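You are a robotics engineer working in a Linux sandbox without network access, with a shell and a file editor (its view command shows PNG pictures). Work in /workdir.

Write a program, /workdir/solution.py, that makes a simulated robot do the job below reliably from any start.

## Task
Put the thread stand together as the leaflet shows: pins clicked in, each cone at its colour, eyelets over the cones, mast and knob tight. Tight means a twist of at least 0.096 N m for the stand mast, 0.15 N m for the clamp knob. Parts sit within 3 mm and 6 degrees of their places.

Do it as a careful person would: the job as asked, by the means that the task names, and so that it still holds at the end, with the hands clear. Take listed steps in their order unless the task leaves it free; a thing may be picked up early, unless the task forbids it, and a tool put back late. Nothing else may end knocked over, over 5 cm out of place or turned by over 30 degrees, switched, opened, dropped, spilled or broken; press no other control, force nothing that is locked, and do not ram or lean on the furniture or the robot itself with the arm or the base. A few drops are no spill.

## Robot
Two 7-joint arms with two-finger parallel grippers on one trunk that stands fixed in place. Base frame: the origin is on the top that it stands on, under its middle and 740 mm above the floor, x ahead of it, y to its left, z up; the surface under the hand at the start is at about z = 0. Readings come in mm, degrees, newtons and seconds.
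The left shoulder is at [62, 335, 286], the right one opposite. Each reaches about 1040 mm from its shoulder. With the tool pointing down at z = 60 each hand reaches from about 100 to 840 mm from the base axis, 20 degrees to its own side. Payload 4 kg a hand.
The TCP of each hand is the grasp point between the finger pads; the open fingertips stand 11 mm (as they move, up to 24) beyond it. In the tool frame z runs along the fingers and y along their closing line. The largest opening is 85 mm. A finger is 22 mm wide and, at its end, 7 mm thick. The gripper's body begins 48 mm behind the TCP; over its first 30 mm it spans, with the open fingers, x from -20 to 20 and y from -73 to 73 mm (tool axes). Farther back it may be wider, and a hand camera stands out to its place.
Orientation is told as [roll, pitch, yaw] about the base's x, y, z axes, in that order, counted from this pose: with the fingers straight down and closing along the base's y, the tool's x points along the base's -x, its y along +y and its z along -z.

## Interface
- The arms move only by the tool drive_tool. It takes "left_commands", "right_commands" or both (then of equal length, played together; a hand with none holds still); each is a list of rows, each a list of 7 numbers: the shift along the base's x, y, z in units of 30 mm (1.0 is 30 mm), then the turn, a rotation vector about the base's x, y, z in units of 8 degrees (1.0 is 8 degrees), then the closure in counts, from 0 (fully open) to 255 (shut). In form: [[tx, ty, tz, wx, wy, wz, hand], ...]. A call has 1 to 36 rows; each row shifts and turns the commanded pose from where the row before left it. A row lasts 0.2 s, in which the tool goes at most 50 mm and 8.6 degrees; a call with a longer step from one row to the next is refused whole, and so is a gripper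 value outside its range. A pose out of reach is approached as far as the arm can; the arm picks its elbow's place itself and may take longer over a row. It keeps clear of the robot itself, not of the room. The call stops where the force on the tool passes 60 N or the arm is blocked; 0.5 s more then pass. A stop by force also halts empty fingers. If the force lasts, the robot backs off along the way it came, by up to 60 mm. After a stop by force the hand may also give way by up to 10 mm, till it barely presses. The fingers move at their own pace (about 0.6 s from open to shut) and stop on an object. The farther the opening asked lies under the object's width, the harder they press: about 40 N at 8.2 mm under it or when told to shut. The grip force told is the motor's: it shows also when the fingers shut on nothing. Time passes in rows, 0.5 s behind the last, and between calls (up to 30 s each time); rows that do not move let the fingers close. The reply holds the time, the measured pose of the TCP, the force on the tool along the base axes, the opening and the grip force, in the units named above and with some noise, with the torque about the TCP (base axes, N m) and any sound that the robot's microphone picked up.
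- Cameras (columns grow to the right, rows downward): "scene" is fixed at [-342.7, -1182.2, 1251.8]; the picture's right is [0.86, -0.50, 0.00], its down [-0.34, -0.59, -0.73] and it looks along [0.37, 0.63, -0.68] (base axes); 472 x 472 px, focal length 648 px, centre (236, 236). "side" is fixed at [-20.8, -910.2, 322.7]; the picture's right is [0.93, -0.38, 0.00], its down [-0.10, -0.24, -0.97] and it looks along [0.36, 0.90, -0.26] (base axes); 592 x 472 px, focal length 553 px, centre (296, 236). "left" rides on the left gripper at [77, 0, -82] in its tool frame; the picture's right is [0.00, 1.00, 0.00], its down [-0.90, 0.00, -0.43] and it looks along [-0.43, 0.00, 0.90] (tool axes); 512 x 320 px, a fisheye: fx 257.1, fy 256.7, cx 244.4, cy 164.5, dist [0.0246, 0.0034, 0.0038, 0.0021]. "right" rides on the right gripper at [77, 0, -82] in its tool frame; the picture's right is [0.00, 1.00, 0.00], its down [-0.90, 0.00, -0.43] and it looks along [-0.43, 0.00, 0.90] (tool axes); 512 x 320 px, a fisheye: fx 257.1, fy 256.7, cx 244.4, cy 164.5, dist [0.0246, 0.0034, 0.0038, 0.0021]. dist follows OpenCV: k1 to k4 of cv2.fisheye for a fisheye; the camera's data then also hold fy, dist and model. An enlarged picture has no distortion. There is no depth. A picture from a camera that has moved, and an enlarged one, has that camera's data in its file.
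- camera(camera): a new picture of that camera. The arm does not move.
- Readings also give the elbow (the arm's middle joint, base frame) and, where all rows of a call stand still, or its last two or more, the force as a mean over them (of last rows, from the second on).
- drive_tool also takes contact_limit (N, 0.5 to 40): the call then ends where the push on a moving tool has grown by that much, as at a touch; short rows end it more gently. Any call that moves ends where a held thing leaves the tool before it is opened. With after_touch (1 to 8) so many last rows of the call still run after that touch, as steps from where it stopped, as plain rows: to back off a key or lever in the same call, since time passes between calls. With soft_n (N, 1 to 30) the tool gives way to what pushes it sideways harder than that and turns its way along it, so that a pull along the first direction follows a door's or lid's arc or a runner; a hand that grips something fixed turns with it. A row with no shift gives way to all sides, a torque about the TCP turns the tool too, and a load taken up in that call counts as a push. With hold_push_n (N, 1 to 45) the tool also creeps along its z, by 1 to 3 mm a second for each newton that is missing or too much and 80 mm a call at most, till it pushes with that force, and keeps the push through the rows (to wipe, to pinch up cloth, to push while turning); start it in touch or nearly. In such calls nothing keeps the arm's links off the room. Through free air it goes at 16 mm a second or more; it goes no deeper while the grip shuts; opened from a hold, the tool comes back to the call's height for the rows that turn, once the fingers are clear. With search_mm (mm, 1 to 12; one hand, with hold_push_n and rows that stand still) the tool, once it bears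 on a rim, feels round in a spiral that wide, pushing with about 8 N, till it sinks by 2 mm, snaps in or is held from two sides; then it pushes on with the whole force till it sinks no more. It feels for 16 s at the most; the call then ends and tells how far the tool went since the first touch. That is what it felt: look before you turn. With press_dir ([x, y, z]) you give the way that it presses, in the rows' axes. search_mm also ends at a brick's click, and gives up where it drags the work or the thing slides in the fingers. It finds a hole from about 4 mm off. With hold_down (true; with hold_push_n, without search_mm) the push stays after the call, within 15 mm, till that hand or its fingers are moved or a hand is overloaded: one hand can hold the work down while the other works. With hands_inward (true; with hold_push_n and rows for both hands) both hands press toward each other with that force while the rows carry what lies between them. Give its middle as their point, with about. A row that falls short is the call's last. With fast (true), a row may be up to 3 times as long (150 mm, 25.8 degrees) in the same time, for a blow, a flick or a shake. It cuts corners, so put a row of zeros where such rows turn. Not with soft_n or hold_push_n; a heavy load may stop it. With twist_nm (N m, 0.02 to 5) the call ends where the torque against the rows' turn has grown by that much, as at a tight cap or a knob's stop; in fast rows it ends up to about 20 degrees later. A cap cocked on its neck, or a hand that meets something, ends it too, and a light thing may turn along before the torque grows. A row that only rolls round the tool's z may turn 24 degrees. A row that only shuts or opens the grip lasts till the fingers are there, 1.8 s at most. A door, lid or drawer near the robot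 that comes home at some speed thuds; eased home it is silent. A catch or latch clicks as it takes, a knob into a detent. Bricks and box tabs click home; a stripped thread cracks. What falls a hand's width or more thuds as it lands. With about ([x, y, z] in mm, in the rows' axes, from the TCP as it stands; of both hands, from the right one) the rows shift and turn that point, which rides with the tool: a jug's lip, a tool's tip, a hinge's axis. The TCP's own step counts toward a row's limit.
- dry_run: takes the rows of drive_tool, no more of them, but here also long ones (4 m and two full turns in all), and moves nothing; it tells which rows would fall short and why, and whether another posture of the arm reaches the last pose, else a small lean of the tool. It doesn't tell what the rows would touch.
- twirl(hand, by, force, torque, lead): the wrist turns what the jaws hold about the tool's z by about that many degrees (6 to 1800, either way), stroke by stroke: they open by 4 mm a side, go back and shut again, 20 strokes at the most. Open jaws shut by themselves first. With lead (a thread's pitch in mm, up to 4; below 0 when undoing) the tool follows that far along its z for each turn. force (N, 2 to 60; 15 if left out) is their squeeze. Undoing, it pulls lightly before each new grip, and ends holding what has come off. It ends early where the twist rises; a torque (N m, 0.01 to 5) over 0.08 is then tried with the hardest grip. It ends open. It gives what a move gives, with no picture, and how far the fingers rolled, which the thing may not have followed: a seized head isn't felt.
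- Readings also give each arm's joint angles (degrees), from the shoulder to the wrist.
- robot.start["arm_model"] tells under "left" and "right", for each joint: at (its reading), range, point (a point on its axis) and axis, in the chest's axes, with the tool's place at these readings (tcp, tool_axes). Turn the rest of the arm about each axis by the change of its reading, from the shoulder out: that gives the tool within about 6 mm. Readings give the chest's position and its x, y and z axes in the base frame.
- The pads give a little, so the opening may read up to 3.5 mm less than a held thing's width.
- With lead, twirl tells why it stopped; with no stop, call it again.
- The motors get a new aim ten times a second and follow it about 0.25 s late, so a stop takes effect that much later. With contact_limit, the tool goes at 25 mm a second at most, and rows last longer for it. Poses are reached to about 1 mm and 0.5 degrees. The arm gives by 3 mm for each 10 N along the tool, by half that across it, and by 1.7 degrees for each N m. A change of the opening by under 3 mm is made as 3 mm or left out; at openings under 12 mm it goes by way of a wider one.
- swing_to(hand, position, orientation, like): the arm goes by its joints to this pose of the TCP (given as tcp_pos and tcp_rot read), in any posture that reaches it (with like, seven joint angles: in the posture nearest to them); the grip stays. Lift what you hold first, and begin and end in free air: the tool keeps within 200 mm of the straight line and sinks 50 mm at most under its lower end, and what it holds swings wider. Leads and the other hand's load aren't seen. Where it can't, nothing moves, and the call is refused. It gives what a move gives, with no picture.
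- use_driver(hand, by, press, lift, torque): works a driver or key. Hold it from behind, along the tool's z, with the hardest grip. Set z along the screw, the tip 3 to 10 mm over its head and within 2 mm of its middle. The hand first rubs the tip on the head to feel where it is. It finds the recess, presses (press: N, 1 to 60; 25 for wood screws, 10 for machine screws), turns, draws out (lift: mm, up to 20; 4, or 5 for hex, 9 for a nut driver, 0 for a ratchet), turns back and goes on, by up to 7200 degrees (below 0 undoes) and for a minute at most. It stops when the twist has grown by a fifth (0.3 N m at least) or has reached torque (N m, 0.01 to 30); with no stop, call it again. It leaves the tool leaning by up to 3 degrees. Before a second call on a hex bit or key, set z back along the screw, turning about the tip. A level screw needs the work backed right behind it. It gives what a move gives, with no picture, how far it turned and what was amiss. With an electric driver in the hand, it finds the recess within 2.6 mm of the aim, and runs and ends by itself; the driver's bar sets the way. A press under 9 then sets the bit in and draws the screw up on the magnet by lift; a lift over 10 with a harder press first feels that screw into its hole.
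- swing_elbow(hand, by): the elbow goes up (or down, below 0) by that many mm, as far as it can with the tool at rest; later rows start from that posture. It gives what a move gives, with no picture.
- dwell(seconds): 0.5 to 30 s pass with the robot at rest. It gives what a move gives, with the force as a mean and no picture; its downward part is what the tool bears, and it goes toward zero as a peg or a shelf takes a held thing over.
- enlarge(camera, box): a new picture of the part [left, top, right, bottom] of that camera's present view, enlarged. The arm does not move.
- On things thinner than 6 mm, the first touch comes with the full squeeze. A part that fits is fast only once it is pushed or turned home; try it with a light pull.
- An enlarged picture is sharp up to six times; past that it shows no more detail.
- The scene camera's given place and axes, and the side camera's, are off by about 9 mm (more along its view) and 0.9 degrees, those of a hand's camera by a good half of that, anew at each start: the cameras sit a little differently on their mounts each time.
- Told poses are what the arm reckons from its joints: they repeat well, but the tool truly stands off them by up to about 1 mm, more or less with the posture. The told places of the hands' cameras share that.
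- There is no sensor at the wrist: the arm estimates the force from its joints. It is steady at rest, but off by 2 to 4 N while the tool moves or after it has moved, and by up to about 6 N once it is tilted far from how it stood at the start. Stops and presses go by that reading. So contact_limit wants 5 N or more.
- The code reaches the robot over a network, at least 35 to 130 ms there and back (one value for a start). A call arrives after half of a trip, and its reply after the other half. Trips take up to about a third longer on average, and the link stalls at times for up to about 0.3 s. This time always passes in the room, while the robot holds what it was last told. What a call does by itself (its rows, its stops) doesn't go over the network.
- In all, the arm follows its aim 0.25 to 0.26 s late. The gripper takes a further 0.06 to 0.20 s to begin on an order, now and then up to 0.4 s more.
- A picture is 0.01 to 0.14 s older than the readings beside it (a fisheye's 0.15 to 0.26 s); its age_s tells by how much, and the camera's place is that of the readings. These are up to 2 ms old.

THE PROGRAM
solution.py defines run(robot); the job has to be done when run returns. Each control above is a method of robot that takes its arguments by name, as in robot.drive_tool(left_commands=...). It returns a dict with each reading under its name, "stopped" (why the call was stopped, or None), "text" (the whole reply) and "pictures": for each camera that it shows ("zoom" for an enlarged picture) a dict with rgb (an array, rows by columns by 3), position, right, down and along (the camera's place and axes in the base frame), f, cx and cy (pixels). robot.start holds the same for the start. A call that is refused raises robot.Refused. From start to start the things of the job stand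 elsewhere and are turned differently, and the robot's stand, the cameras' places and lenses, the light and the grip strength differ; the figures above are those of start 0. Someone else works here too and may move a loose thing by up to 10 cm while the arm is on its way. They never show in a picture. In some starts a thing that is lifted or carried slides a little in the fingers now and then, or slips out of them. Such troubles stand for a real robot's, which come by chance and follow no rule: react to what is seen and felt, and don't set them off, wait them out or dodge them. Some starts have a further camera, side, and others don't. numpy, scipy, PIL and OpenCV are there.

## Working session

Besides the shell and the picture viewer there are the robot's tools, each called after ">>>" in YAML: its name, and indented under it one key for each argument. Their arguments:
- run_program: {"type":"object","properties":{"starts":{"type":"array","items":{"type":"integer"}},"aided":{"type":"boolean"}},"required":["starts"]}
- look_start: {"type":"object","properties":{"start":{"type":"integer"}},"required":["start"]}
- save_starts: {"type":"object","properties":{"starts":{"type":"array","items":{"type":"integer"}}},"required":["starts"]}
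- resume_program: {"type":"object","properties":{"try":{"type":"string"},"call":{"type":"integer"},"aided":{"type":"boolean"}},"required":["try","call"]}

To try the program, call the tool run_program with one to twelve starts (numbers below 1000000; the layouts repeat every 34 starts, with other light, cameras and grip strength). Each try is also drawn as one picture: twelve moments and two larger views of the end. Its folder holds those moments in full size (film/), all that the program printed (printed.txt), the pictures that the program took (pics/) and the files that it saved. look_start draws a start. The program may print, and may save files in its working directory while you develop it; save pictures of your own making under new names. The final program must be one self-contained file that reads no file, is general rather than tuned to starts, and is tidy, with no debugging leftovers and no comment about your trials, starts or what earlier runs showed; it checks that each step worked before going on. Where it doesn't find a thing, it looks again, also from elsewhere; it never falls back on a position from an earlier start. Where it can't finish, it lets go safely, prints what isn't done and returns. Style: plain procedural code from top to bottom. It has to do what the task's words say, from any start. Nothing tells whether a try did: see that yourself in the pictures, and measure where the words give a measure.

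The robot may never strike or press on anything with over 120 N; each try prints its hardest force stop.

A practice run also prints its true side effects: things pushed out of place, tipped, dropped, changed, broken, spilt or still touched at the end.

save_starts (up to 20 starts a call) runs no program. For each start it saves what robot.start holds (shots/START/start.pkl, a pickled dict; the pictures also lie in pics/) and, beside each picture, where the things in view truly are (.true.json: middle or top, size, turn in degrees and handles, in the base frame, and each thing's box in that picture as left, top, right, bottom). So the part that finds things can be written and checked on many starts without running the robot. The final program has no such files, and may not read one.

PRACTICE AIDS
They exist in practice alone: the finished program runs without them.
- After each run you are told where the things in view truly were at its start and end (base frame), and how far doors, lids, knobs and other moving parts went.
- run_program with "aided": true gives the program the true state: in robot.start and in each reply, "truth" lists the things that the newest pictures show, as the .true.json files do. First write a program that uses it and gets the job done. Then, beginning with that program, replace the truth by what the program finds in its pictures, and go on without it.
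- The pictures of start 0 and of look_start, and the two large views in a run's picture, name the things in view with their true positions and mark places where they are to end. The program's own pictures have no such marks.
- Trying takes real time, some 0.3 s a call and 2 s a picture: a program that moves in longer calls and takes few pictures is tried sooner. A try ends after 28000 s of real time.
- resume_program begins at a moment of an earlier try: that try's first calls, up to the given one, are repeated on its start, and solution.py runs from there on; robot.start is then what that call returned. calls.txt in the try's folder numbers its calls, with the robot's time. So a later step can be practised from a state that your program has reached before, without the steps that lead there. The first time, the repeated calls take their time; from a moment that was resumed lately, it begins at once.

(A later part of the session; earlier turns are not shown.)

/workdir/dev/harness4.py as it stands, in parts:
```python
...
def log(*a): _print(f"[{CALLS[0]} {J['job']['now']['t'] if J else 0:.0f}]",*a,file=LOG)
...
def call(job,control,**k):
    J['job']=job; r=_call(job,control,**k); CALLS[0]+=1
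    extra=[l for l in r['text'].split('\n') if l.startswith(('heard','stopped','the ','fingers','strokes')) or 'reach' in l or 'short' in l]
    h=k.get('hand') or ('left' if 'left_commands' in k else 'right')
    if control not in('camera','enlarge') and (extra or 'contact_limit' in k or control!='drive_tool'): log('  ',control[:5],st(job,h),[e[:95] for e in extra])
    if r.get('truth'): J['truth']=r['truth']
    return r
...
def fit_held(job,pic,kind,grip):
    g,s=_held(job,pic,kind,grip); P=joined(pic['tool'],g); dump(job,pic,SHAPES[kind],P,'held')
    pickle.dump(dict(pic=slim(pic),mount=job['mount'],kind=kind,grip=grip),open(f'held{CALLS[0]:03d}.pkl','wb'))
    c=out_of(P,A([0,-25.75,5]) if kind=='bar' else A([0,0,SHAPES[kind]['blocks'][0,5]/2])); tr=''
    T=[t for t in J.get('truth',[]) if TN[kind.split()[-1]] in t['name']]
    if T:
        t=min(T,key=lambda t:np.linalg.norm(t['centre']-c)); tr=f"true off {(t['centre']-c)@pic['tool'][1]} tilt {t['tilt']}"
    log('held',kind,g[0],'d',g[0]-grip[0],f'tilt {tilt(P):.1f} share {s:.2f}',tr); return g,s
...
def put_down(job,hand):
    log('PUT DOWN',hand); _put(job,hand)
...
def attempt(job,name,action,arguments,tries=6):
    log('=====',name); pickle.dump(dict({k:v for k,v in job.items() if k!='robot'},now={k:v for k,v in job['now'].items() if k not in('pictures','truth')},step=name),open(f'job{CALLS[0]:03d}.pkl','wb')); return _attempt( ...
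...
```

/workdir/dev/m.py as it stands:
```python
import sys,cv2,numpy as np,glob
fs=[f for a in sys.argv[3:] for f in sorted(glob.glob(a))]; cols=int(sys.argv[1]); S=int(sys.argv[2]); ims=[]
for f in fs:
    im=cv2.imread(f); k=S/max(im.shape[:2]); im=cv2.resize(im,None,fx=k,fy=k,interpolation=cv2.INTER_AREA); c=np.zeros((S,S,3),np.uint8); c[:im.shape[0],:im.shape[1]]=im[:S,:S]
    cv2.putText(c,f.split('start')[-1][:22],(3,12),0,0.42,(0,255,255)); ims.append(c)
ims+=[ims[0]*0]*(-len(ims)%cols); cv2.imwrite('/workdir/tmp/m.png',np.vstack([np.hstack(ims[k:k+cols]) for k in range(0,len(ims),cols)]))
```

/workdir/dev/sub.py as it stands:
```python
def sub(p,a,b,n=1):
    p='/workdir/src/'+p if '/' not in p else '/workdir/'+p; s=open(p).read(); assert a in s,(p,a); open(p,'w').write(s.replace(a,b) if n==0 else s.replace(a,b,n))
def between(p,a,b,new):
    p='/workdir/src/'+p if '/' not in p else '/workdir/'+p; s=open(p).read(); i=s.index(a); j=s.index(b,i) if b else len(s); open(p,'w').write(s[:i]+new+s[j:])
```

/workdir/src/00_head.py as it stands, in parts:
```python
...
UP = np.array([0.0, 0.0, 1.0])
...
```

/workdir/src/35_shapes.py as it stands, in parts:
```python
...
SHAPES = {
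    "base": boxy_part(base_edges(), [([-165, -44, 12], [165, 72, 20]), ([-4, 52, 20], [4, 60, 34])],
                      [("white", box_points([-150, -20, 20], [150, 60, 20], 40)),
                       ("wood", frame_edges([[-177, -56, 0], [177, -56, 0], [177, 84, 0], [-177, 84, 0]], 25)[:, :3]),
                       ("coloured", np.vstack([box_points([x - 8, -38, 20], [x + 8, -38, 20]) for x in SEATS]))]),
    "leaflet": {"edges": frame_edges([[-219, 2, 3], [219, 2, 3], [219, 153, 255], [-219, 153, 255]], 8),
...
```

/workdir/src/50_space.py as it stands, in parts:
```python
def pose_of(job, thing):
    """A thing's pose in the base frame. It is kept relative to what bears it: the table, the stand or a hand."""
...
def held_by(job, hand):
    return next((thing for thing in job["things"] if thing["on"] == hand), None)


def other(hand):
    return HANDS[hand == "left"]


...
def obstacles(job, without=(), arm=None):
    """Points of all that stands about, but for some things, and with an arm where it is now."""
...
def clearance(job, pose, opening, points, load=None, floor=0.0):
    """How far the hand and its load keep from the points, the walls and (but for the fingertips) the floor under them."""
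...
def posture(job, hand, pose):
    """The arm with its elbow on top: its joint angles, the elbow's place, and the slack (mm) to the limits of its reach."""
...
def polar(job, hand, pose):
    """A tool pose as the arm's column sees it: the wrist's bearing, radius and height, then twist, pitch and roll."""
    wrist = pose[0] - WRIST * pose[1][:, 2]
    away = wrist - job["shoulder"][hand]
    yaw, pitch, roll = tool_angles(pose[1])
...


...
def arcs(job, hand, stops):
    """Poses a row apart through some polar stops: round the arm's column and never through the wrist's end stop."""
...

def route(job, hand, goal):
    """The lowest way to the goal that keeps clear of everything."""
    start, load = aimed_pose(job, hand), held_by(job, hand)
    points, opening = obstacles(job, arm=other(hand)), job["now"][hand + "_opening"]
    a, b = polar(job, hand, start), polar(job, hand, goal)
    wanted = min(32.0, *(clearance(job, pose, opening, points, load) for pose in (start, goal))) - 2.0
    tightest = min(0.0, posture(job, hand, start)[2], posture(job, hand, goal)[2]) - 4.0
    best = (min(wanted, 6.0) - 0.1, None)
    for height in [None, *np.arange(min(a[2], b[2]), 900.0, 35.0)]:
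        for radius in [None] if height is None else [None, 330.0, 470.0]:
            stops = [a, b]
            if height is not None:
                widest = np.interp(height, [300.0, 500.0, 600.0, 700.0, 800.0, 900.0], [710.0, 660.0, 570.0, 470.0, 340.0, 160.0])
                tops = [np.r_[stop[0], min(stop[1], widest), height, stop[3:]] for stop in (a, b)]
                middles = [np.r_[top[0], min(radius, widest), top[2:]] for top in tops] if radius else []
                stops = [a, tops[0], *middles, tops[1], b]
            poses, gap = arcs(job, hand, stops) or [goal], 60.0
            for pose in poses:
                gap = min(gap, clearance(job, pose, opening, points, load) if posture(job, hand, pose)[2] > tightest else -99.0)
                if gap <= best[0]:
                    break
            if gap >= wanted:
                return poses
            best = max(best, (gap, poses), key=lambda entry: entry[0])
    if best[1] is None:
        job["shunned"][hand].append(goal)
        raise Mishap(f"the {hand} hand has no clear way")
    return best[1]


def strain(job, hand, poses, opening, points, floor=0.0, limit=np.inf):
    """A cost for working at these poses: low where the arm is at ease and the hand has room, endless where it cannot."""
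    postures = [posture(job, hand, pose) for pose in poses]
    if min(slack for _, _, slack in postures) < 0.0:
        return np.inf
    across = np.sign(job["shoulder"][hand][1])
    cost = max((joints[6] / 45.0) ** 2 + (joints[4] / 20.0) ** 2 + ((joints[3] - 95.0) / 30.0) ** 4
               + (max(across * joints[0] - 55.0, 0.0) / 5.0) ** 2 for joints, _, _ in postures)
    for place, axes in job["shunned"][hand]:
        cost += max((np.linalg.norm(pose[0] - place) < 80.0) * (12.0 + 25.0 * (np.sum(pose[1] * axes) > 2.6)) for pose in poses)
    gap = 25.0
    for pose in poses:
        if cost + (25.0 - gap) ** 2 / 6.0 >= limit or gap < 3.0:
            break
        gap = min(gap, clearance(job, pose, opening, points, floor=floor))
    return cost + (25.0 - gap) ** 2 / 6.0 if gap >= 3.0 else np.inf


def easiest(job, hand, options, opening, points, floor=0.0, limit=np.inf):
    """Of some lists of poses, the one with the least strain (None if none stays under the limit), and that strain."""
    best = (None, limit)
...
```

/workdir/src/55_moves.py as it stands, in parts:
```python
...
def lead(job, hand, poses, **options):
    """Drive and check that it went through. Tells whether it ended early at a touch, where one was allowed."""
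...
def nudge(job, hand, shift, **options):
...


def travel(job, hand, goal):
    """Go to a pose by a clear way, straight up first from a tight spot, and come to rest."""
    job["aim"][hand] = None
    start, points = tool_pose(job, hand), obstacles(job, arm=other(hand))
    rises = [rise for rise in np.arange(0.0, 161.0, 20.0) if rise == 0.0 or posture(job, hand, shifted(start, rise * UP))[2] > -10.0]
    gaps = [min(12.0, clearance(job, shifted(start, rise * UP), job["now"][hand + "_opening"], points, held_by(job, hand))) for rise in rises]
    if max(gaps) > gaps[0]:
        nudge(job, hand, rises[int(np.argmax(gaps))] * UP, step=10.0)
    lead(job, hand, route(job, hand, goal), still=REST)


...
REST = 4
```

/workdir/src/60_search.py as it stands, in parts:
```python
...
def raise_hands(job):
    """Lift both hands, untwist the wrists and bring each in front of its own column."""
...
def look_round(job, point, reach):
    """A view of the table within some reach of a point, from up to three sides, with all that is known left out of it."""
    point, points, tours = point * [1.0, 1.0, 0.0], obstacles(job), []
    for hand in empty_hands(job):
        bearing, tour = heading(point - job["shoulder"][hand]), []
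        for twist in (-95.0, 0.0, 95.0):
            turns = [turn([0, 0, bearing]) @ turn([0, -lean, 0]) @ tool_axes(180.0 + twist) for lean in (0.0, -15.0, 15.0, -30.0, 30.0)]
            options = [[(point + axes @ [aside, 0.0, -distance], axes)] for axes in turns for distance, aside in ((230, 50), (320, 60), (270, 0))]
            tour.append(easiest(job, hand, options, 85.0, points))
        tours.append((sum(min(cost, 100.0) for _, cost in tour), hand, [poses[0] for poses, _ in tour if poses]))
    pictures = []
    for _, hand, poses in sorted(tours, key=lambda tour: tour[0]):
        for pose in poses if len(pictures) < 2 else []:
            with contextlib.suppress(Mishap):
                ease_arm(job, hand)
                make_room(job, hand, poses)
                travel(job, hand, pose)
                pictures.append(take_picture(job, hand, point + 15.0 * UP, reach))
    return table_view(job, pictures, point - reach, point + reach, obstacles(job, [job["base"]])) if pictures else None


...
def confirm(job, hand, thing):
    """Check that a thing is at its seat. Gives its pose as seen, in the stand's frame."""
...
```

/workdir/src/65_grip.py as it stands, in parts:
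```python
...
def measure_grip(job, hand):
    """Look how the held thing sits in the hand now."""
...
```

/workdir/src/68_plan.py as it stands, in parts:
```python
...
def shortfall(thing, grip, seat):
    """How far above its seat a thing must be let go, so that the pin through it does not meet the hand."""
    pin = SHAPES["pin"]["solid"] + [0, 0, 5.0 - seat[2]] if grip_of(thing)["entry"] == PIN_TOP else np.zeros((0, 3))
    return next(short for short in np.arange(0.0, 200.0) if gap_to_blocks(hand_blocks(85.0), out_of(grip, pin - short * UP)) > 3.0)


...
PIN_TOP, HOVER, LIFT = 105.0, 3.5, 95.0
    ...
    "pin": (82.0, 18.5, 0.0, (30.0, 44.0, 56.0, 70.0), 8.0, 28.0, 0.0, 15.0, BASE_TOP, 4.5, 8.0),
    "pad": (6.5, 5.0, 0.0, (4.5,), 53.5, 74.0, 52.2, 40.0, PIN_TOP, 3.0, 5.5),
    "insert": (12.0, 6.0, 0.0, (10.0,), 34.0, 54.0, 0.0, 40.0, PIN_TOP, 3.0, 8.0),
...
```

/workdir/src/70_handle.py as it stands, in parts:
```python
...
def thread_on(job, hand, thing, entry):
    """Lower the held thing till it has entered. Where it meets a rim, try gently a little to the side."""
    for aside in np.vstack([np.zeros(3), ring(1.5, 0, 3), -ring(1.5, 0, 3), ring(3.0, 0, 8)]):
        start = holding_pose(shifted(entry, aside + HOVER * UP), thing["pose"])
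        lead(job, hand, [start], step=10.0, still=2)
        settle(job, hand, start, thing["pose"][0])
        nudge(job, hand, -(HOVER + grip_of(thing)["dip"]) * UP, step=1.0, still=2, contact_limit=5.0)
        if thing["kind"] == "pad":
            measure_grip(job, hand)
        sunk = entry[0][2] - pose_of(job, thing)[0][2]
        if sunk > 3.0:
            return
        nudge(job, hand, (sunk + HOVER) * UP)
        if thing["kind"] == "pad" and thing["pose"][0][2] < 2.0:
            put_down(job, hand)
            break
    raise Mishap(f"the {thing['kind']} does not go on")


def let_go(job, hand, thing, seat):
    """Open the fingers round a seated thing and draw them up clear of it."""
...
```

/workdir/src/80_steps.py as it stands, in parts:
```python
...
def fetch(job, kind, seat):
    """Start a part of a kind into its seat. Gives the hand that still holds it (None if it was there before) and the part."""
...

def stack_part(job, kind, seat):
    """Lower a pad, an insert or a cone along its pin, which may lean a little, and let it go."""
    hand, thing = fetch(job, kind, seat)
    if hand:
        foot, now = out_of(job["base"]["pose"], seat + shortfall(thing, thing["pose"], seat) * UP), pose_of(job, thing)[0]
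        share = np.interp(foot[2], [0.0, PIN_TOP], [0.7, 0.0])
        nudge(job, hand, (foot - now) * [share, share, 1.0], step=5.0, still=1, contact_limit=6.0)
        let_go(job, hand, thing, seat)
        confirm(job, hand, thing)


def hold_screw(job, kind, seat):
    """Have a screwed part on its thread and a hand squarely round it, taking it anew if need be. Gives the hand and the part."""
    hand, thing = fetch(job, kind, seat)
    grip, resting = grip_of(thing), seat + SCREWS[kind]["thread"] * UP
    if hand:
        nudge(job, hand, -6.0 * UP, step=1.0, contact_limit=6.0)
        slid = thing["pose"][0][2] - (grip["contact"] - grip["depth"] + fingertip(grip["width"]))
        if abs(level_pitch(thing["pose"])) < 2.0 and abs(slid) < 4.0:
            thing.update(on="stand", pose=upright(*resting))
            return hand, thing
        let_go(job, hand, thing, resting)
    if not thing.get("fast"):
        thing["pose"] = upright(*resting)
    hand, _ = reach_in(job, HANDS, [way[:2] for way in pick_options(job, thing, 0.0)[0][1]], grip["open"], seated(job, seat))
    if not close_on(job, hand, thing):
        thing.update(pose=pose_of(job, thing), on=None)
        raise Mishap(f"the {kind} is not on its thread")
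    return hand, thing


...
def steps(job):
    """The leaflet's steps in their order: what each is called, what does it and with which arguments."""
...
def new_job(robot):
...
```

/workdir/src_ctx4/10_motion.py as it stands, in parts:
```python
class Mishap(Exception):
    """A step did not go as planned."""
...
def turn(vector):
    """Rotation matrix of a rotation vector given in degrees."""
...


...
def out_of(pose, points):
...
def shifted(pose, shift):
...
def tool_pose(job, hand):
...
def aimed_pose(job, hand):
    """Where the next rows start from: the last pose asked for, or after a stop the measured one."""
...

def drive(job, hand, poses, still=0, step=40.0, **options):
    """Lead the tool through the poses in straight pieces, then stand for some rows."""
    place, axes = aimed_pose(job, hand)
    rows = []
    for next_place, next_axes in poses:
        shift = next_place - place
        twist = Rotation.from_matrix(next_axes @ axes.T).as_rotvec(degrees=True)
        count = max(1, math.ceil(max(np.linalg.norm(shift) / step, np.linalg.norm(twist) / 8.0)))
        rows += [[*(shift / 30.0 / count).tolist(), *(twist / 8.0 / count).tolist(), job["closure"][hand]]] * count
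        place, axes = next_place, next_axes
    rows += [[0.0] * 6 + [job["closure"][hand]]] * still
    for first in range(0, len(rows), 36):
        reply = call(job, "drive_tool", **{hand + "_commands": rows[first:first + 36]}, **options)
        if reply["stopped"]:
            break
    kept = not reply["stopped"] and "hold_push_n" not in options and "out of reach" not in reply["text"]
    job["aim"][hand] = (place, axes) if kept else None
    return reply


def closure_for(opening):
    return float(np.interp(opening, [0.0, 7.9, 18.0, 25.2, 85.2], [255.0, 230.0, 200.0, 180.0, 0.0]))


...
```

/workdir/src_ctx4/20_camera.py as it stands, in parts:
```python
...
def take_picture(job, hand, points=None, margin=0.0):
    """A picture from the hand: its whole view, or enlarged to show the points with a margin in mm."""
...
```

```bash
cd /workdir && W=150 dev/L 026_start10 | awk '/===== the pad at the red/{f=1} f' | grep -v plan | sed -E 's/q\[[^]]*\]//' | head -48
```

```text
[192 348] ===== the pad at the red mark
[195 359] swing l [395.1 388.6 430.9] [0.1 -0.1 -170. ] F[-1.4 2.3 -1.2] op 85.2/0.1  []
[195 359] PICK pad left [182. -336.6 0. ] yaw,pitch [135. -0.]
[198 370] fit pad [183.4 -335.5 0. ] 0.0 d [1.4 1.1 0. ] share 1.00
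[199 376] drive l [183.5 -334.7 32.8] [0. -0.1 135. ] F[0.7 2.4 -0.6] op 74.4/0.1  []
[201 377] fit pad [183.1 -335.7 0. ] 0.0 d [-0.3 -0.3 0. ] share 0.94
[202 380] drive l [182.9 -336.4 22.5] [0. -0.1 135. ] F[-1.8 1.8 -1.6] op 74.4/0.1  []
[210 391] held pad [1.3 1.2 22.7] d [0.8 1.2 0.5] tilt 0.0 share 0.95 true off [1. 1.6 0.8] tilt 0
[210 391] picked l [183.3 -335.9 117.2] [0. 0. 135.] F[0.3 1.4 -1.5] op 53.2/2.0 
[212 395] fit base [316.5 -147.5 0. ] -83.6 d [-0.4 2.1 0. ] share 1.00
[213 395] held pad [1.2 1.2 22.7] d [-0. 0. -0.] tilt 0.3 share 0.95 true off [1.8 1.2 0.7] tilt 0
[215 398] fit ring [303.6 -28.3 105.1] 0.0 d [0.5 -0.1 0. ] share 1.00
[216 399] over [303.6 -28.3 105.1]
[222 408] drive l [304. -27.7 126.9] [-0.1 0.1 126.3] F[-0.6 2.8 -0.8] op 53.2/2.4  ['touch@8']
[223 408] held pad [1.2 1.3 21.6] d [0. 0.1 -1.2] tilt 1.7 share 0.97 true off [2.2 1.8 0.8] tilt 2
[230 417] drive l [304.7 -26.2 126.3] [-1.5 0.6 126.3] F[0.1 1.2 -0.1] op 53.2/1.6  ['touch@7']
[231 417] held pad [1.1 1.3 21.2] d [-0.1 -0.1 -0.4] tilt 1.2 share 0.96 true off [1.8 1.5 -0.4] tilt 1
[235 423] drive l [301.6 -27.1 124.7] [-1.8 1.1 126.3] F[-1.1 1.8 -1.3] op 53.2/2.9  ['touch@9']
[236 423] held pad [1.5 1.2 20. ] d [0.3 -0.1 -1.2] tilt 5.6 share 0.93 true off [2.5 0.7 0.6] tilt 6
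[243 432] drive l [306.3 -30.2 124.4] [-0.5 -4.1 126.8] F[-0.1 1.2 -0.2] op 52.8/3.0  ['touch@8']
[244 432] held pad [1.5 1.2 18.7] d [0.1 -0. -1.3] tilt 1.8 share 0.85 true off [1.9 1.3 0.7] tilt 2
[251 443] drive l [303. -29. 123.2] [-1. -3.1 126.3] F[-1.3 0.7 -0.4] op 52.8/2.1  ['touch@7']
[252 443] held pad [0.6 1.2 18.1] d [-0.9 0. -0.6] tilt 9.5 share 0.85 true off [2.5 0.5 -0.6] tilt 10
[256 450] drive l [308. -31.4 121.1] [-0.4 -12.4 126.8] F[0.7 3. -1.6] op 53.2/2.3  ['touch@9']
[257 450] held pad [-0.3 1.2 16.9] d [-0.9 0. -1.2] tilt 0.9 share 0.85 true off [2.8 1.2 -1.4] tilt 1
[264 462] drive l [306.5 -30. 118.9] [-0.7 -12.7 126.8] F[-0.7 1.4 1.2] op 53.2/1.8  ['touch@10']
[265 462] held pad [-0.8 1. 15. ] d [-0.5 -0.2 -1.9] tilt 9.5 share 0.85 true off [3.3 1. -0.6] tilt 9
[272 473] drive l [311.7 -32.6 117. ] [1.5 -21.8 126.1] F[-1.1 1.9 0.2] op 53.2/1.5  ['touch@8']
[273 473] held pad [-1.6 1.1 13.7] d [-0.8 0.1 -1.3] tilt 2.5 share 0.82 true off [2.8 0.7 -0.7] tilt 2
[276 479] drive l [308.6 -29. 116. ] [-0.6 -20.5 127.4] F[-0.8 1. -0.8] op 53.2/2.3  ['touch@9']
[277 479] held pad [-2.2 1.1 11.7] d [-0.6 -0.1 -2. ] tilt 2.7 share 0.88 true off [3.1 1.4 -0.9] tilt 3
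[284 489] drive l [307.5 -31.4 110.7] [-1.1 -23. 127. ] F[-0.4 2.1 4.5] op 53.6/2.9  []
[285 489] held pad [-2.4 1.8 6.9] d [-0.2 0.7 -4.8] tilt 19.2 share 0.83 true off [1.6 0.4 -0.3] tilt 20
[290 499] drive l [306.3 -31.1 103.2] [2.9 -41.6 125.4] F[0.9 1.8 0.7] op 53.2/2.3  []
[291 499] held pad [9.5 3.5 20.3] d [11.9 1.7 13.4] tilt 13.9 share 0.47 true off [-12.6 -2.1 -15.7] tilt 37
[292 504] drive l [307.1 -31.1 44.2] [2.7 -41.7 125.6] F[-1.3 0.5 0.4] op 53.2/2.3  ['touch@14']
[293 505] drive l [307.1 -31.1 44.3] [2.8 -41.6 125.5] F[-1.1 0.8 -0.1] op 53.2/2.6  []
[296 510] free pad [302.6 -30.6 17.3] -85.2 tilt 17.8 d [-0.5 -2.4 -2.9] share 0.29
[296 510] PRINT the pad at the red mark: the pad is not to be seen at its seat
[296 510] FIND AGAIN pad
[303 531] swing r [379.6 -214.1 430.2] [0.3 0.1 -160.2] F[0.7 0.9 -1.6] op 85.2/0.0  []
[305 536] free pad [298.8 -25.3 25.8] -84.0 tilt 9.5 d [-4.3 2.9 5.7] share 0.25
[305 536] SPOTF pad (array([304. , 25.1, 9.8]), -67, 20) 0.07 cpu 2
[325 576] SPOTF pad (array([303.2, -460. , 0. ]), 0, 0) 0.96 cpu 6
[332 601] SPOTF pad (array([303.4, -461.5, 0. ]), 0, 0) 1.01 cpu 1
[332 601] found table [303.4 -461.5 0. ] 0
[332 601] PICK pad right [303.4 -461.5 0. ] yaw,pitch [150. -0.]
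[334 610] fit pad [303.9 -461.4 0. ] 0.0 d [0.5 0.1 0. ] share 1.00
```

```bash
cd /workdir && W=150 dev/L 026_start30 | awk '/===== the pad at the blue/{f=1} /===== the insert at the red/{f=0} f' | grep -v plan | sed -E 's/q\[[^]]*\]//' | head -60;  W=150 dev/L 026_start6 | awk '/===== the pad at the blue/{f=1} /===== the insert at the red/{f=0} f' | grep -v plan | sed -E 's/q\[[^]]*\]//' | head -34
```

```text
[279 493] ===== the pad at the blue mark
[280 499] PICK pad left [219.2 -240.3 0. ] yaw,pitch [135. -0.]
[282 507] fit pad [218.8 -239.9 0. ] 0.0 d [-0.4 0.4 0. ] share 0.94
[283 512] drive l [219.3 -240.8 32.6] [-0.1 -0.3 134.9] F[0. -1.6 0.5] op 74.4/0.0  []
[288 517] fit pad [218.8 -239.9 0. ] 0.0 d [-0. 0. 0.] share 0.96
[289 519] drive l [218.2 -240.6 22.3] [-0.1 -0.3 134.9] F[-0.1 -0.5 -1.7] op 74.4/0.0  []
[294 526] held pad [3.2 0. 21.8] d [2.9 0. 0.4] tilt 1.1 share 0.86 true off [1.1 -1.1 0.4] tilt 0
[294 526] picked l [219. -239.5 116.7] [0. -0.2 134.9] F[-2.4 -1.2 -0.2] op 52.0/2.1 
[296 530] fit base [331.8 -127.7 -0.3] -91.0 d [-0.8 -0.2 0. ] share 0.92
[297 530] held pad [3.1 0.1 21.9] d [-0.1 0. 0.1] tilt 1.2 share 0.85 true off [-0.2 -1.1 0.1] tilt 0
[299 534] fit ring [330. -247.4 105.2] 0.0 d [0.2 0.4 0. ] share 1.00
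[300 535] over [330. -247.4 105.2]
[305 542] drive l [328.9 -245. 126.6] [-0.2 -0.2 119.2] F[0.9 -2.7 -2.4] op 52.0/1.6  ['touch@9']
[306 542] held pad [3.1 0.1 21.3] d [0. -0. -0.6] tilt 2.0 share 0.84 true off [0.7 -1. 0.9] tilt 2
[312 552] drive l [330. -244.7 126.5] [0.3 -2. 118.8] F[0.8 -1.8 -1.2] op 52.0/2.5  ['touch@10']
[313 552] held pad [3.2 0. 21. ] d [0.1 -0. -0.2] tilt 0.4 share 0.86 true off [0.4 -1.4 0.7] tilt 0
[320 563] drive l [327.8 -246.3 126. ] [0.3 -2. 118.8] F[0.2 -1.6 -0.9] op 52.0/1.9  ['touch@9']
[321 563] held pad [2.7 0.1 20.9] d [-0.5 0. -0.1] tilt 0.6 share 0.86 true off [0.7 -1.9 -0.5] tilt 1
[328 574] drive l [330.1 -247.5 125.3] [0.8 -2.2 119.2] F[0.7 -1.2 -1.5] op 52.0/2.3  ['touch@9']
[329 574] held pad [2.9 0.1 20.2] d [0.3 0. -0.7] tilt 3.9 share 0.89 true off [0.7 -1.9 0.4] tilt 3
[332 578] drive l [329.3 -248.2 125.2] [0.1 -6. 118.9] F[0.3 -0.1 -1.6] op 52.0/2.3  ['touch@10']
[333 578] held pad [2.8 0.1 20.2] d [-0.2 0. -0. ] tilt 1.1 share 0.84 true off [1.1 -1.4 0.5] tilt 1
[340 589] drive l [332.2 -247.5 124.4] [0.4 -5.6 118.9] F[0.2 -0.8 -0.4] op 52.0/2.4  ['touch@10']
[341 589] held pad [2.9 0.1 19.6] d [0.1 -0. -0.6] tilt 5.1 share 0.84 true off [1.6 -1.5 0.2] tilt 5
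[348 600] drive l [330.3 -246.5 124.4] [-0.7 -10.1 119.1] F[-0.9 -0.6 -0.9] op 52.0/2.1  ['touch@9']
[349 600] held pad [2.5 0.1 19.7] d [-0.4 0. 0.1] tilt 0.9 share 0.81 true off [0.9 -1.2 0.4] tilt 1
[354 608] drive l [334. -247.9 124. ] [-0.5 -10.8 119. ] F[-2.1 -1.6 -1.2] op 52.0/2.3  ['touch@10']
[355 608] held pad [2.6 0.1 19.3] d [0.1 -0.1 -0.5] tilt 1.2 share 0.84 true off [1.1 -1.8 0.1] tilt 1
[360 616] drive l [332.2 -245.8 123.6] [-0.8 -11.3 119.1] F[-1.3 -3.2 -1.7] op 52.0/1.8  ['touch@9']
[361 616] held pad [3.5 0. 17.6] d [0.9 -0.1 -1.7] tilt 4.6 share 0.83 true off [0. -1.5 0.3] tilt 4
[365 624] drive l [329.2 -246.2 117.4] [-0.5 -15.6 119.1] F[0.3 -1.9 -0.4] op 52.0/2.4  []
[366 624] held pad [1.6 0.2 15.7] d [-1.9 0.2 -2. ] tilt 33.0 share 0.93 true off [0.5 -1.6 -0.2] tilt 33
[367 628] drive l [330.3 -247.6 58.3] [-0.5 -15.6 119.1] F[0.4 -0.6 -0.6] op 52.0/2.1  ['touch@15']
[368 629] drive l [330.3 -247.7 58.7] [-0.5 -15.6 119.1] F[0.3 -0.4 -0.6] op 52.0/2.1  []
[370 636] drive l [330. -245.3 150.8] [-0.5 -15.2 119. ] F[0.4 -1.7 0.8] op 70.0/0.0  ['left hand out of reach, approach
[370 636] PRINT the pad at the blue mark: the left hand did not get there: it fell short
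[366 692] ===== the pad at the blue mark
[366 692] PICK pad left [77. -228.8 0. ] yaw,pitch [-135. -15.]
[368 699] fit pad [76.5 -228.8 0. ] 0.0 d [-0.6 -0.1 0. ] share 0.98
[369 704] drive l [79.2 -227.3 35.9] [0.1 -15. -134.8] F[-1.2 1.7 2.4] op 74.0/0.0  []
[374 709] fit pad [76.7 -228.3 0. ] 0.0 d [0.3 0.5 0. ] share 0.93
[375 711] drive l [79.2 -226.1 24.6] [0.1 -15. -134.8] F[-0.2 -0.5 1.5] op 74.0/0.1  []
[379 716] held pad [0.3 0.7 26.5] d [-2.9 0.7 1.9] tilt 0.5 share 0.94 true off [-0. -1.2 -1.2] tilt 0
[379 716] picked l [79.5 -226.2 119.2] [0.1 -15. -134.8] F[1.2 -1.3 0.6] op 53.2/2.4 
[381 720] fit base [271.8 29.8 0.1] -89.9 d [-0.1 -0.2 0. ] share 0.99
[382 720] held pad [0.1 0.8 26.8] d [-0.1 0. 0.2] tilt 0.2 share 0.91 true off [0.5 0.5 -1.2] tilt 0
[384 723] fit ring [273.2 -90.9 105.1] 0.0 d [1.1 -0.7 0. ] share 1.00
[385 724] over [273.2 -90.9 105.1]
[388 729] drive l [277.7 -95.4 126.4] [-0.4 -14.4 135.2] F[-2. -1. 2.8] op 53.2/2.6  []
[389 729] held pad [-1. 0.9 25.1] d [-1.1 0.1 -1.6] tilt 10.6 share 0.59 true off [-0.8 1. -1.3] tilt 27
[396 740] drive l [276.6 -92.2 126.3] [-2. -3.8 135.4] F[0.6 -2.2 4.1] op 53.2/3.3  []
[397 740] held pad [-2.6 0.7 30.8] d [-1.6 -0.2 5.7] tilt 1.8 share 0.72 true off [0.7 0.6 -8.7] tilt 28
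[398 745] drive l [275. -93.3 61.4] [-2.1 -4. 135.4] F[1.5 0.7 0.1] op 53.2/2.4  ['touch@15']
[399 746] drive l [275.2 -93.5 62.2] [-2. -4. 135.4] F[1. 1.4 0.5] op 53.2/2.4  []
[402 750] free pad [276.9 -97.7 35.5] -88.1 tilt 22.4 d [4.8 -7.5 15.3] share 0.18
[402 750] PRINT the pad at the blue mark: the pad is not to be seen at its seat
[402 750] FIND AGAIN pad
[407 768] swing r [379.5 -213.1 430.1] [0. -0.1 -160.2] F[0.9 -1.1 4.1] op 84.8/0.1  []
[411 775] free pad [268.3 -91. 20.1] -89.9 tilt 0.0 d [-3.8 -0.8 0. ] share 0.26
[411 775] SPOTF pad (array([259.7, -142.3, 13.7]), 79, 26) 0.06 cpu 1
[433 817] SPOTF pad (array([-123. , -437.6, 9.8]), -100, 20) 0.39 cpu 5
[435 828] swing r [379.1 -213.1 430.8] [0. -0.1 -160. ] F[-0.3 -2.6 2.1] op 84.8/0.1  []
[442 855] swing l [379.4 213.9 431.2] [0. -0.1 160.1] F[-1.3 -0.5 -0.5] op 84.8/0.1  []
[446 872] swing l [380. 213.4 430.1] [0.1 -0.2 159.9] F[-2.1 0.1 0.8] op 84.8/0.1  []
[448 879] SPOTF pad (array([-262.1, -560.8, 9.8]), -179, 20) 0.34 cpu 2
[456 916] swing l [379.4 213.4 430.1] [0.2 0. 159.8] F[0.2 -0.5 1.6] op 84.8/0.1  []
[462 935] swing l [379.3 214.2 430.6] [0.1 0. 160.1] F[0.2 -1. 0. ] op 84.8/0.1  []
[464 943] SPOTF pad (array([-308.8, -594.4, 11.8]), 174, 18) 0.02 cpu 2
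[464 943] SPOTF pad (array([-127.3, -114.4, 9.8]), -27, 20) 0.28 cpu 5
[468 968] swing l [379.6 213.4 430.7] [-0.2 0.1 159.8] F[0. 0.5 4. ] op 84.8/0.1  []
```

```bash
cd /workdir && for s in 6 30 1 29; do echo "--- $s"; grep -B2 "fell short" runs/026_start$s/log.txt | sed -E 's/ +/ /g' | cut -c1-260 | tail -7; done; grep -B6 -A1 "no clear way" runs/026_start5/log.txt | sed -E 's/ +/ /g' | cut -c1-200 | head -24
```

```text
--- 6
[611 1323] ===== clearing the hands
[612 1324] drive l [ 124. -297.7 335.5] [ 23.7 -2.1 170.1] F[ 0.5 0.5 -1.3] op 84.8/0.1 q[72, 29, -12, 67, -3, 61, -71] ['left hand out of reach, approached as far as the arm can: row 1 (row 1: the arm would meet the ']
[612 1324] PRINT clearing the hands: the left hand did not get there: it fell short
[613 1324] drive l [ 124. -297.7 335.5] [ 23.7 -2.1 170.1] F[ 0.5 0.5 -1.3] op 84.8/0.1 q[72, 29, -12, 67, -3, 61, -71] ['left hand out of reach, approached as far as the arm can: row 1 (row 1: the arm would meet the ']
[613 1324] PRINT clearing the hands: the left hand did not get there: it fell short
[614 1325] drive l [ 124. -297.7 335.5] [ 23.7 -2.1 170.1] F[ 0.6 0.5 -1.3] op 84.8/0.2 q[72, 29, -12, 67, -3, 61, -71] ['left hand out of reach, approached as far as the arm can: row 1 (row 1: the arm would meet the ']
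[614 1325] PRINT clearing the hands: the left hand did not get there: it fell short
--- 30
[734 1362] ===== clearing the hands
[735 1363] drive r [217.2 420.8 308.4] [29.9 -2.2 -7.5] F[-1. -2.5 -3.4] op 85.2/0.1 q[65, 49, -36, 45, 33, 62, 80] ['right hand out of reach, approached as far as the arm can: row 1 (row 1: the arm would meet the']
[735 1363] PRINT clearing the hands: the right hand did not get there: it fell short
[736 1364] drive r [217.2 420.8 308.4] [29.9 -2.2 -7.5] F[-1.1 -2.5 -3.5] op 85.2/0.0 q[65, 49, -36, 45, 33, 62, 80] ['right hand out of reach, approached as far as the arm can: row 1 (row 1: the arm would meet the']
[736 1364] PRINT clearing the hands: the right hand did not get there: it fell short
[737 1365] drive r [217.2 420.8 308.4] [29.9 -2.2 -7.5] F[-1.2 -2.3 -3.6] op 85.2/0.0 q[65, 49, -36, 45, 33, 62, 80] ['right hand out of reach, approached as far as the arm can: row 1 (row 1: the arm would meet the']
[737 1365] PRINT clearing the hands: the right hand did not get there: it fell short
--- 1
[377 815] held pad [-3.1 -0.1 20.5] d [-0.7 -0.1 -1.7] tilt 22.6 share 0.98 true off [-1.5 1.2 -0.5] tilt 22
[379 817] drive l [276.5 193. 129.2] [ 1.3 12.7 149. ] F[-0.6 0.1 -0.2] op 52.8/2.9 q[-13, 8, -47, 144, 18, 17, -19] ['left hand out of reach, approached as far as the arm can: row 3 (row 3: joint 4 at its end (1 i']
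[379 817] PRINT the pad at the red mark: the left hand did not get there: it fell short
--- 29
[358 535] held pad [-3.3 0.8 20.9] d [-0.3 -0. -0.6] tilt 6.8 share 0.95 true off [0.2 1.5 0.1] tilt 6
[360 537] drive l [232.6 158.1 130.4] [ -0.4 11.1 128.3] F[-1.3 0.4 3.3] op 52.8/3.8 q[-15, 10, -64, 144, 27, 21, -20] ['left hand out of reach, approached as far as the arm can: row 1 (row 1: joint 4 at its end (1 i']
[360 537] PRINT the pad at the red mark: the left hand did not get there: it fell short
[284 474] FIND AGAIN pad
[302 506] spot pad (array([ 188. , -337.3, 0. ]), 0, 0) 0.76 cpu 0
[309 530] SPOTF pad (array([ 188.1, -339.1, 0. ]), 0, 0) 0.93 cpu 1
[309 530] found table [ 188.1 -339.1 0. ] 0
[309 530] plan pad seat 88.6 left cpu 1
[309 530] PICK pad left [ 188.1 -339.1 0. ] yaw,pitch [60. -0.]
[309 530] PRINT the pad at the yellow mark: the left hand has no clear way
[309 530] plan pad seat 125.6 left cpu 1
[309 530] PICK pad left [ 188.1 -339.1 0. ] yaw,pitch [60. -0.]
[309 530] PRINT the pad at the yellow mark: the left hand has no clear way
[309 530] plan pad seat 162.6 left cpu 1
[309 530] PICK pad left [ 188.1 -339.1 0. ] yaw,pitch [60. -0.]
[309 530] PRINT the pad at the yellow mark: the left hand has no clear way
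[309 530] plan pad seat 199.6 left cpu 1
[309 530] PICK pad left [ 188.1 -339.1 0. ] yaw,pitch [60. -0.]
[309 530] PRINT the pad at the yellow mark: the left hand has no clear way
[309 530] plan pad seat 236.6 left cpu 1
[309 530] PICK pad left [ 188.1 -339.1 0. ] yaw,pitch [60. -0.]
[309 530] PRINT the pad at the yellow mark: the left hand has no clear way
[309 530] plan pad seat 273.6 left cpu 1
[309 530] PICK pad left [ 188.1 -339.1 0. ] yaw,pitch [60. -0.]
[309 530] PRINT the pad at the yellow mark: the left hand has no clear way
[309 530] ===== clearing the hands
```

```bash
cd /workdir && python3 dev/m.py 4 380 runs/026_start10/o213_held.jpg runs/026_start10/o215_ring.jpg runs/026_start10/o223_held.jpg runs/026_start30/o297_held.jpg runs/026_start30/o306_held.jpg runs/026_start6/o382_held.jpg runs/026_start6/o389_held.jpg runs/026_start10/o296_free.jpg
```

```text
(no output)
```

View /workdir/tmp/m.png

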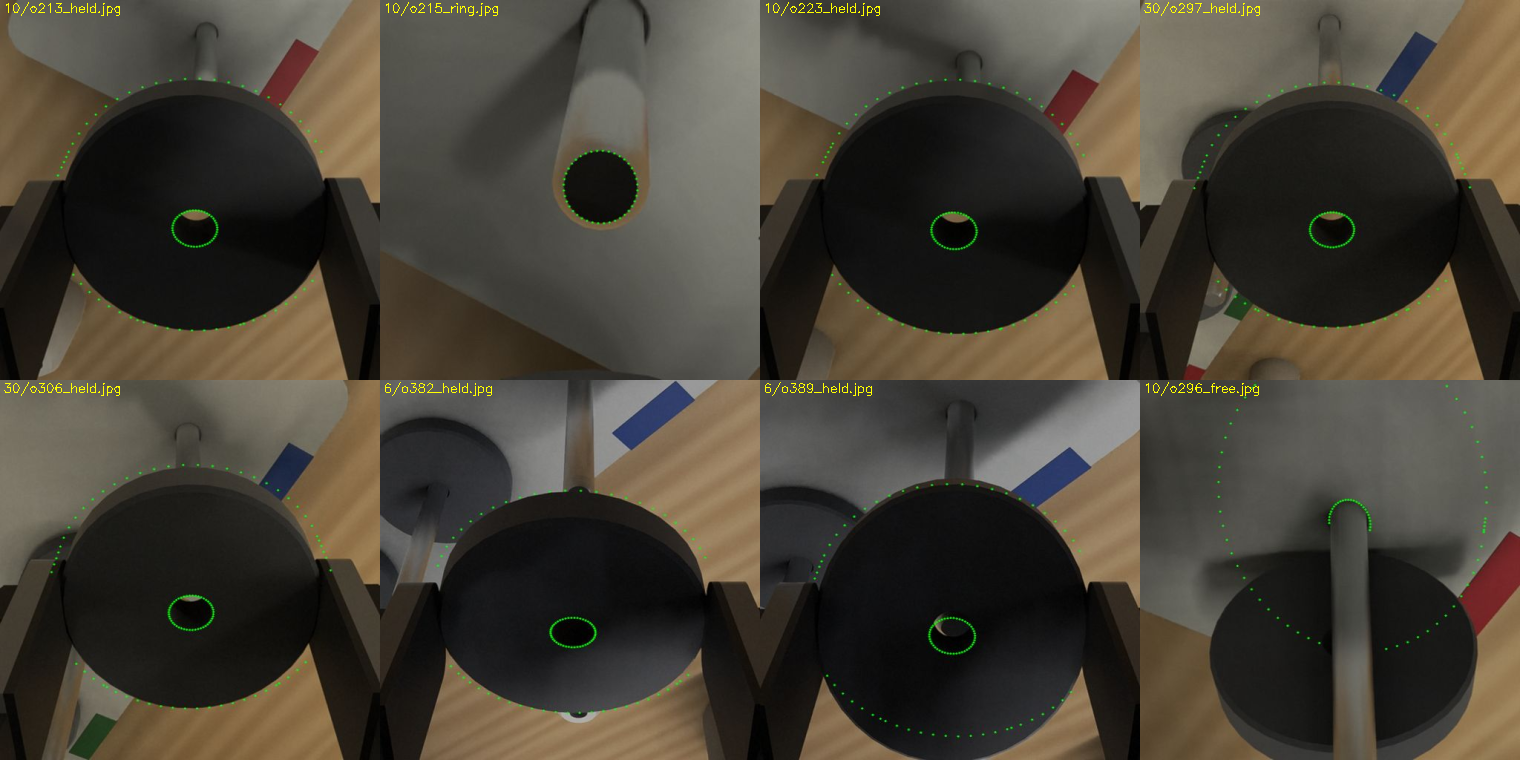

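```bash
cd /workdir
grep -n "dry_run" dev/*.py | head -5; grep -rh "would fall short" runs/019_start0/*.txt 2>/dev/null | head -5 | cut -c1-700; grep -h "would meet" runs/026_start6/calls.txt | head -2 | cut -c1-400
```

```text
dev/c1.py:21:    t1=time.time(); r=robot.dry_run(left_commands=[[3,-3,-5,0,0,5,0],[-9,4,-9,0,0,0,0]]); print(r, time.time()-t1)
dev/c1.py:22:    t1=time.time(); r=robot.dry_run(left_commands=[[3,-3,-2,0,0,1,0]]); print(r, time.time()-t1)
dev/e1.py:20:    print(robot.dry_run(right_commands=[[-9,0,-2,0,0,0,0]]))
{'stopped': None, 'text': 'left hand would fall short: row 2 (row 2: joint 4 at its end (1 is at the shoulder); short by 110.0 mm and 0.0 degrees; no clear posture reaches the last pose from here; it does with the tool turned by [23.0, 19.0, 0.0] degrees about the base axes)', 'left hand would fall short': 'row 2 (row 2: joint 4 at its end (1 is at the shoulder); short by 110.0 mm and 0.0 degrees; no clear posture reaches the last pose from here; it does with the tool turned by [23.0, 19.0, 0.0] degrees about the base axes)', 'truth': [{'name': 'stand base', 'centre': [216.0, 14.0, 17.0], 'size': [330.0, 116.0, 34.0], 'yaw': 52.0, 'tilt': 0, 'foot_top_z': [0.0, 34.0]}, {'name': 'felt pad', '
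```

```bash
cd /workdir && for s in 8 13 15 16 29; do echo "--- $s"; grep -E "BAR|PRINT" runs/026_start$s/log.txt | grep -v pad | cut -c1-170;  done; echo; for k in insert cone bar; do echo $k $(grep -h "free $k" runs/026_start*/log.txt | sed -E 's/.*share //' | sort | tr '\n' ' '); done; echo pad $(grep -h "free pad" runs/026_start*/log.txt | sed -E 's/.*share //' | sort | tr '\n' ' ')
```

```text
--- 8
[709 1344] BAR askew -0.71 [('stand base', None, 0), ('guide bar', None, 9)]
[780 1663] BAR askew 1.28 [('stand base', None, 0), ('guide bar', None, 0)]
--- 13
[727 1294] BAR askew 0.41 [('stand base', None, 0), ('guide bar', None, 8)]
[769 1555] BAR askew 0.59 [('stand base', None, 0), ('guide bar', None, 0)]
--- 15
[721 1401] BAR askew -0.07 [('stand base', None, 0), ('guide bar', None, 9)]
[789 1697] BAR askew 1.4 [('stand base', None, 0), ('guide bar', None, 0)]
--- 16
[621 1169] PRINT the guide bar: the fingers did not get round the bar
[662 1242] BAR askew 0.67 [('stand base', None, 0), ('guide bar', None, 9)]
[738 1532] BAR askew -0.89 [('stand base', None, 0), ('guide bar', None, 0)]
--- 29
[936 1608] BAR askew 0.07 [('stand base', None, 0), ('guide bar', None, 9)]
[1011 1745] PRINT the knob: no hand gets to its place at the stand
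[1038 1985] BAR askew 0.91 [('stand base', None, 0), ('guide bar', None, 0)]

insert 0.00 0.00 0.13 0.23 0.92 0.94 0.96 0.97 0.98 0.99 1.00 1.00 1.00 1.00 1.00 1.00 1.00 1.00 1.00 1.00 1.00 1.00 1.00 1.00 1.00 1.00 1.00
cone 0.80 0.81 0.82 0.82 0.84 0.84 0.84 0.85 0.86 0.88 0.90 0.90 0.91 0.92 0.92 0.92 0.93 0.94 0.95 0.95
bar 0.32 0.55 0.60 0.65 0.66 0.79 0.82 0.92 0.96 0.97 0.99
pad 0.00 0.00 0.00 0.00 0.00 0.00 0.00 0.00 0.00 0.00 0.00 0.00 0.18 0.19 0.19 0.21 0.21 0.24 0.24 0.25 0.26 0.27 0.28 0.29 0.33 0.87 0.90 0.90 0.91 0.91 0.91 0.91 0.92 0.92 0.93 0.93 0.94 0.94 0.94 0.94 0.94 0.94 0.94 0.95 0.96 0.96 0.97 0.97 0.97 0.97 1.00 1.00 1.00
```

```bash
cd /workdir && python3 - <<'EOF'
import sys; sys.path.insert(0,'dev')
from sub import *
# rows helper + dry run
between('10_motion.py','def drive(job','def closure_for','''def rows_for(job, hand, poses, step=40.0):
    """Rows that lead the tool through the poses in straight pieces."""
    rows = []
    for (place, axes), (next_place, next_axes) in zip([aimed_pose(job, hand), *poses], poses):
        shift = next_place - place
        twist = Rotation.from_matrix(next_axes @ axes.T).as_rotvec(degrees=True)
        count = max(1, math.ceil(max(np.linalg.norm(shift) / step, np.linalg.norm(twist) / 8.0)))
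        rows += [[*(shift / 30.0 / count).tolist(), *(twist / 8.0 / count).tolist(), job["closure"][hand]]] * count
    return rows


def drive(job, hand, poses, still=0, step=40.0, **options):
    """Lead the tool through the poses, then stand for some rows."""
    rows = rows_for(job, hand, poses, step) + [[0.0] * 6 + [job["closure"][hand]]] * still
    goal = poses[-1] if poses else aimed_pose(job, hand)
    for first in range(0, len(rows), 36):
        reply = call(job, "drive_tool", **{hand + "_commands": rows[first:first + 36]}, **options)
        if reply["stopped"] or "out of reach" in reply["text"]:
            break
    job["aim"][hand] = None if reply["stopped"] or "out of reach" in reply["text"] else goal
    return reply


def within_reach(job, hand, poses):
    """Whether the robot itself expects to get through the poses."""
    rows = np.array(rows_for(job, hand, poses))
    rows = [[*part[:, :6].sum(axis=0).tolist(), job["closure"][hand]] for part in np.array_split(rows, min(len(rows), 36))]
    return f"{hand} hand would fall short" not in call(job, "dry_run", **{hand + "_commands": rows})


''')
between('50_space.py','def route(job','def strain(','''def routes(job, hand, goal):
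    """Ways to the goal: first the lowest that keep well clear of everything, then those that barely do."""
    start, load = aimed_pose(job, hand), held_by(job, hand)
    points, opening = obstacles(job, arm=other(hand)), job["now"][hand + "_opening"]
    a, b = polar(job, hand, start), polar(job, hand, goal)
    wanted = min(32.0, *(clearance(job, pose, opening, points, load) for pose in (start, goal))) - 2.0
    tightest = min(0.0, posture(job, hand, start)[2], posture(job, hand, goal)[2]) - 4.0
    narrow = []
    for height in [None, *np.arange(min(a[2], b[2]), 900.0, 35.0)]:
        for radius in [None] if height is None else [None, 330.0, 470.0]:
            stops = [a, b]
            if height is not None:
                widest = np.interp(height, [300.0, 500.0, 600.0, 700.0, 800.0, 900.0], [710.0, 660.0, 570.0, 470.0, 340.0, 160.0])
                tops = [np.r_[stop[0], min(stop[1], widest), height, stop[3:]] for stop in (a, b)]
                middles = [np.r_[top[0], min(radius, widest), top[2:]] for top in tops] if radius else []
                stops = [a, tops[0], *middles, tops[1], b]
            poses, gap = arcs(job, hand, stops) or [goal], 60.0
            for pose in poses:
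                gap = min(gap, clearance(job, pose, opening, points, load) if posture(job, hand, pose)[2] > tightest else -99.0)
                if gap < min(wanted, 6.0):
                    break
            if gap >= wanted:
                yield poses
            elif gap >= min(wanted, 6.0):
                narrow.append((gap, poses))
    yield from (poses for _, poses in sorted(narrow, key=lambda entry: -entry[0]))


''')
sub('55_moves.py','''    lead(job, hand, route(job, hand, goal), still=REST)
''','''    poses = next((poses for poses in itertools.islice(routes(job, hand, goal), 8) if within_reach(job, hand, poses)), None)
    if poses is None:
        job["shunned"][hand].append(goal)
        raise Mishap(f"the {hand} hand has no clear way")
    lead(job, hand, poses, still=REST)
''')
sub('60_search.py','tour.append(easiest(job, hand, options, 85.0, points))','tour.append(easiest(job, hand, options, 85.0, points, limit=100.0))')
sub('60_search.py','sum(min(cost, 100.0) for _, cost in tour)','sum(cost for _, cost in tour)')
# firm pad
sub('68_plan.py','"pad": (6.5, 5.0, 0.0, (4.5,), 53.5, 74.0, 52.2, 40.0, PIN_TOP, 3.0, 5.5),','"pad": (6.5, 5.0, 0.0, (4.5,), 43.0, 74.0, 0.0, 40.0, PIN_TOP, 3.0, 3.0),')
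sub('70_handle.py','''        if thing["kind"] == "pad":
            measure_grip(job, hand)
        sunk = entry[0][2] - pose_of(job, thing)[0][2]
        if sunk > 3.0:
            return
        nudge(job, hand, (sunk + HOVER) * UP)
        if thing["kind"] == "pad" and thing["pose"][0][2] < 2.0:
            put_down(job, hand)
            break
''','''        sunk = entry[0][2] - pose_of(job, thing)[0][2]
        if sunk > 3.0 or thing["kind"] == "pad":
            return
        nudge(job, hand, (sunk + HOVER) * UP)
''')
between('80_steps.py','def stack_part','def hold_screw','''def stack_part(job, kind, seat):
    """Lower an insert or a cone along its pin, which may lean a little. A pad is squashed by the grip and slides down once free."""
    hand, thing = fetch(job, kind, seat)
    if hand and kind != "pad":
        foot, now = out_of(job["base"]["pose"], seat + shortfall(thing, thing["pose"], seat) * UP), pose_of(job, thing)[0]
        share = np.interp(foot[2], [0.0, PIN_TOP], [0.7, 0.0])
        nudge(job, hand, (foot - now) * [share, share, 1.0], step=5.0, still=1, contact_limit=6.0)
    if hand:
        let_go(job, hand, thing, seat)
        confirm(job, hand, thing)


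''')
sub('68_plan.py','''    pin = SHAPES["pin"]["solid"] + [0, 0, 5.0 - seat[2]]''','''    if thing["kind"] == "pad":
        return PIN_TOP - seat[2]
    pin = SHAPES["pin"]["solid"] + [0, 0, 5.0 - seat[2]]''')
EOF
cat > dev/x3.py <<'EOF'


_thread=thread_on; PADN=[0]
def thread_on(job,hand,thing,entry):
    if thing['kind']=='pad':
        k=PADN[0]; PADN[0]+=1; size={1:0.8,2:1.3,3:1.8}.get(k,0.0); ang=90*((int(abs(job['base']['pose'][0][1]))+k)%4)
        off=tool_pose(job,hand)[1]@(size*turn([0,0,ang])[:,0])*[1,1,0]; log('OFFSET',size,ang); entry=shifted(entry,off)
    _thread(job,hand,thing,entry)
    if thing['kind']=='pad':
        log('  at touch: pad - pin in tool',(pose_of(job,thing)[0]-entry[0]+off)@tool_pose(job,hand)[1]); fit_held(job,take_picture(job,hand,out_of(pose_of(job,thing),SHAPES['pad']['solid']),10),'pad',thing['pose'])
def dev_run(robot):
    job=new_job(robot); raise_hands(job); attempt(job,'look',survey,[0],1); w=steps(job)
    for s in w[:8]: attempt(job,*s,3)
EOF
grep -n "hold_push_n" src/*.py; ./build.sh dev/harness4.py dev/x3.py
```

```text
1819 solution.py
```

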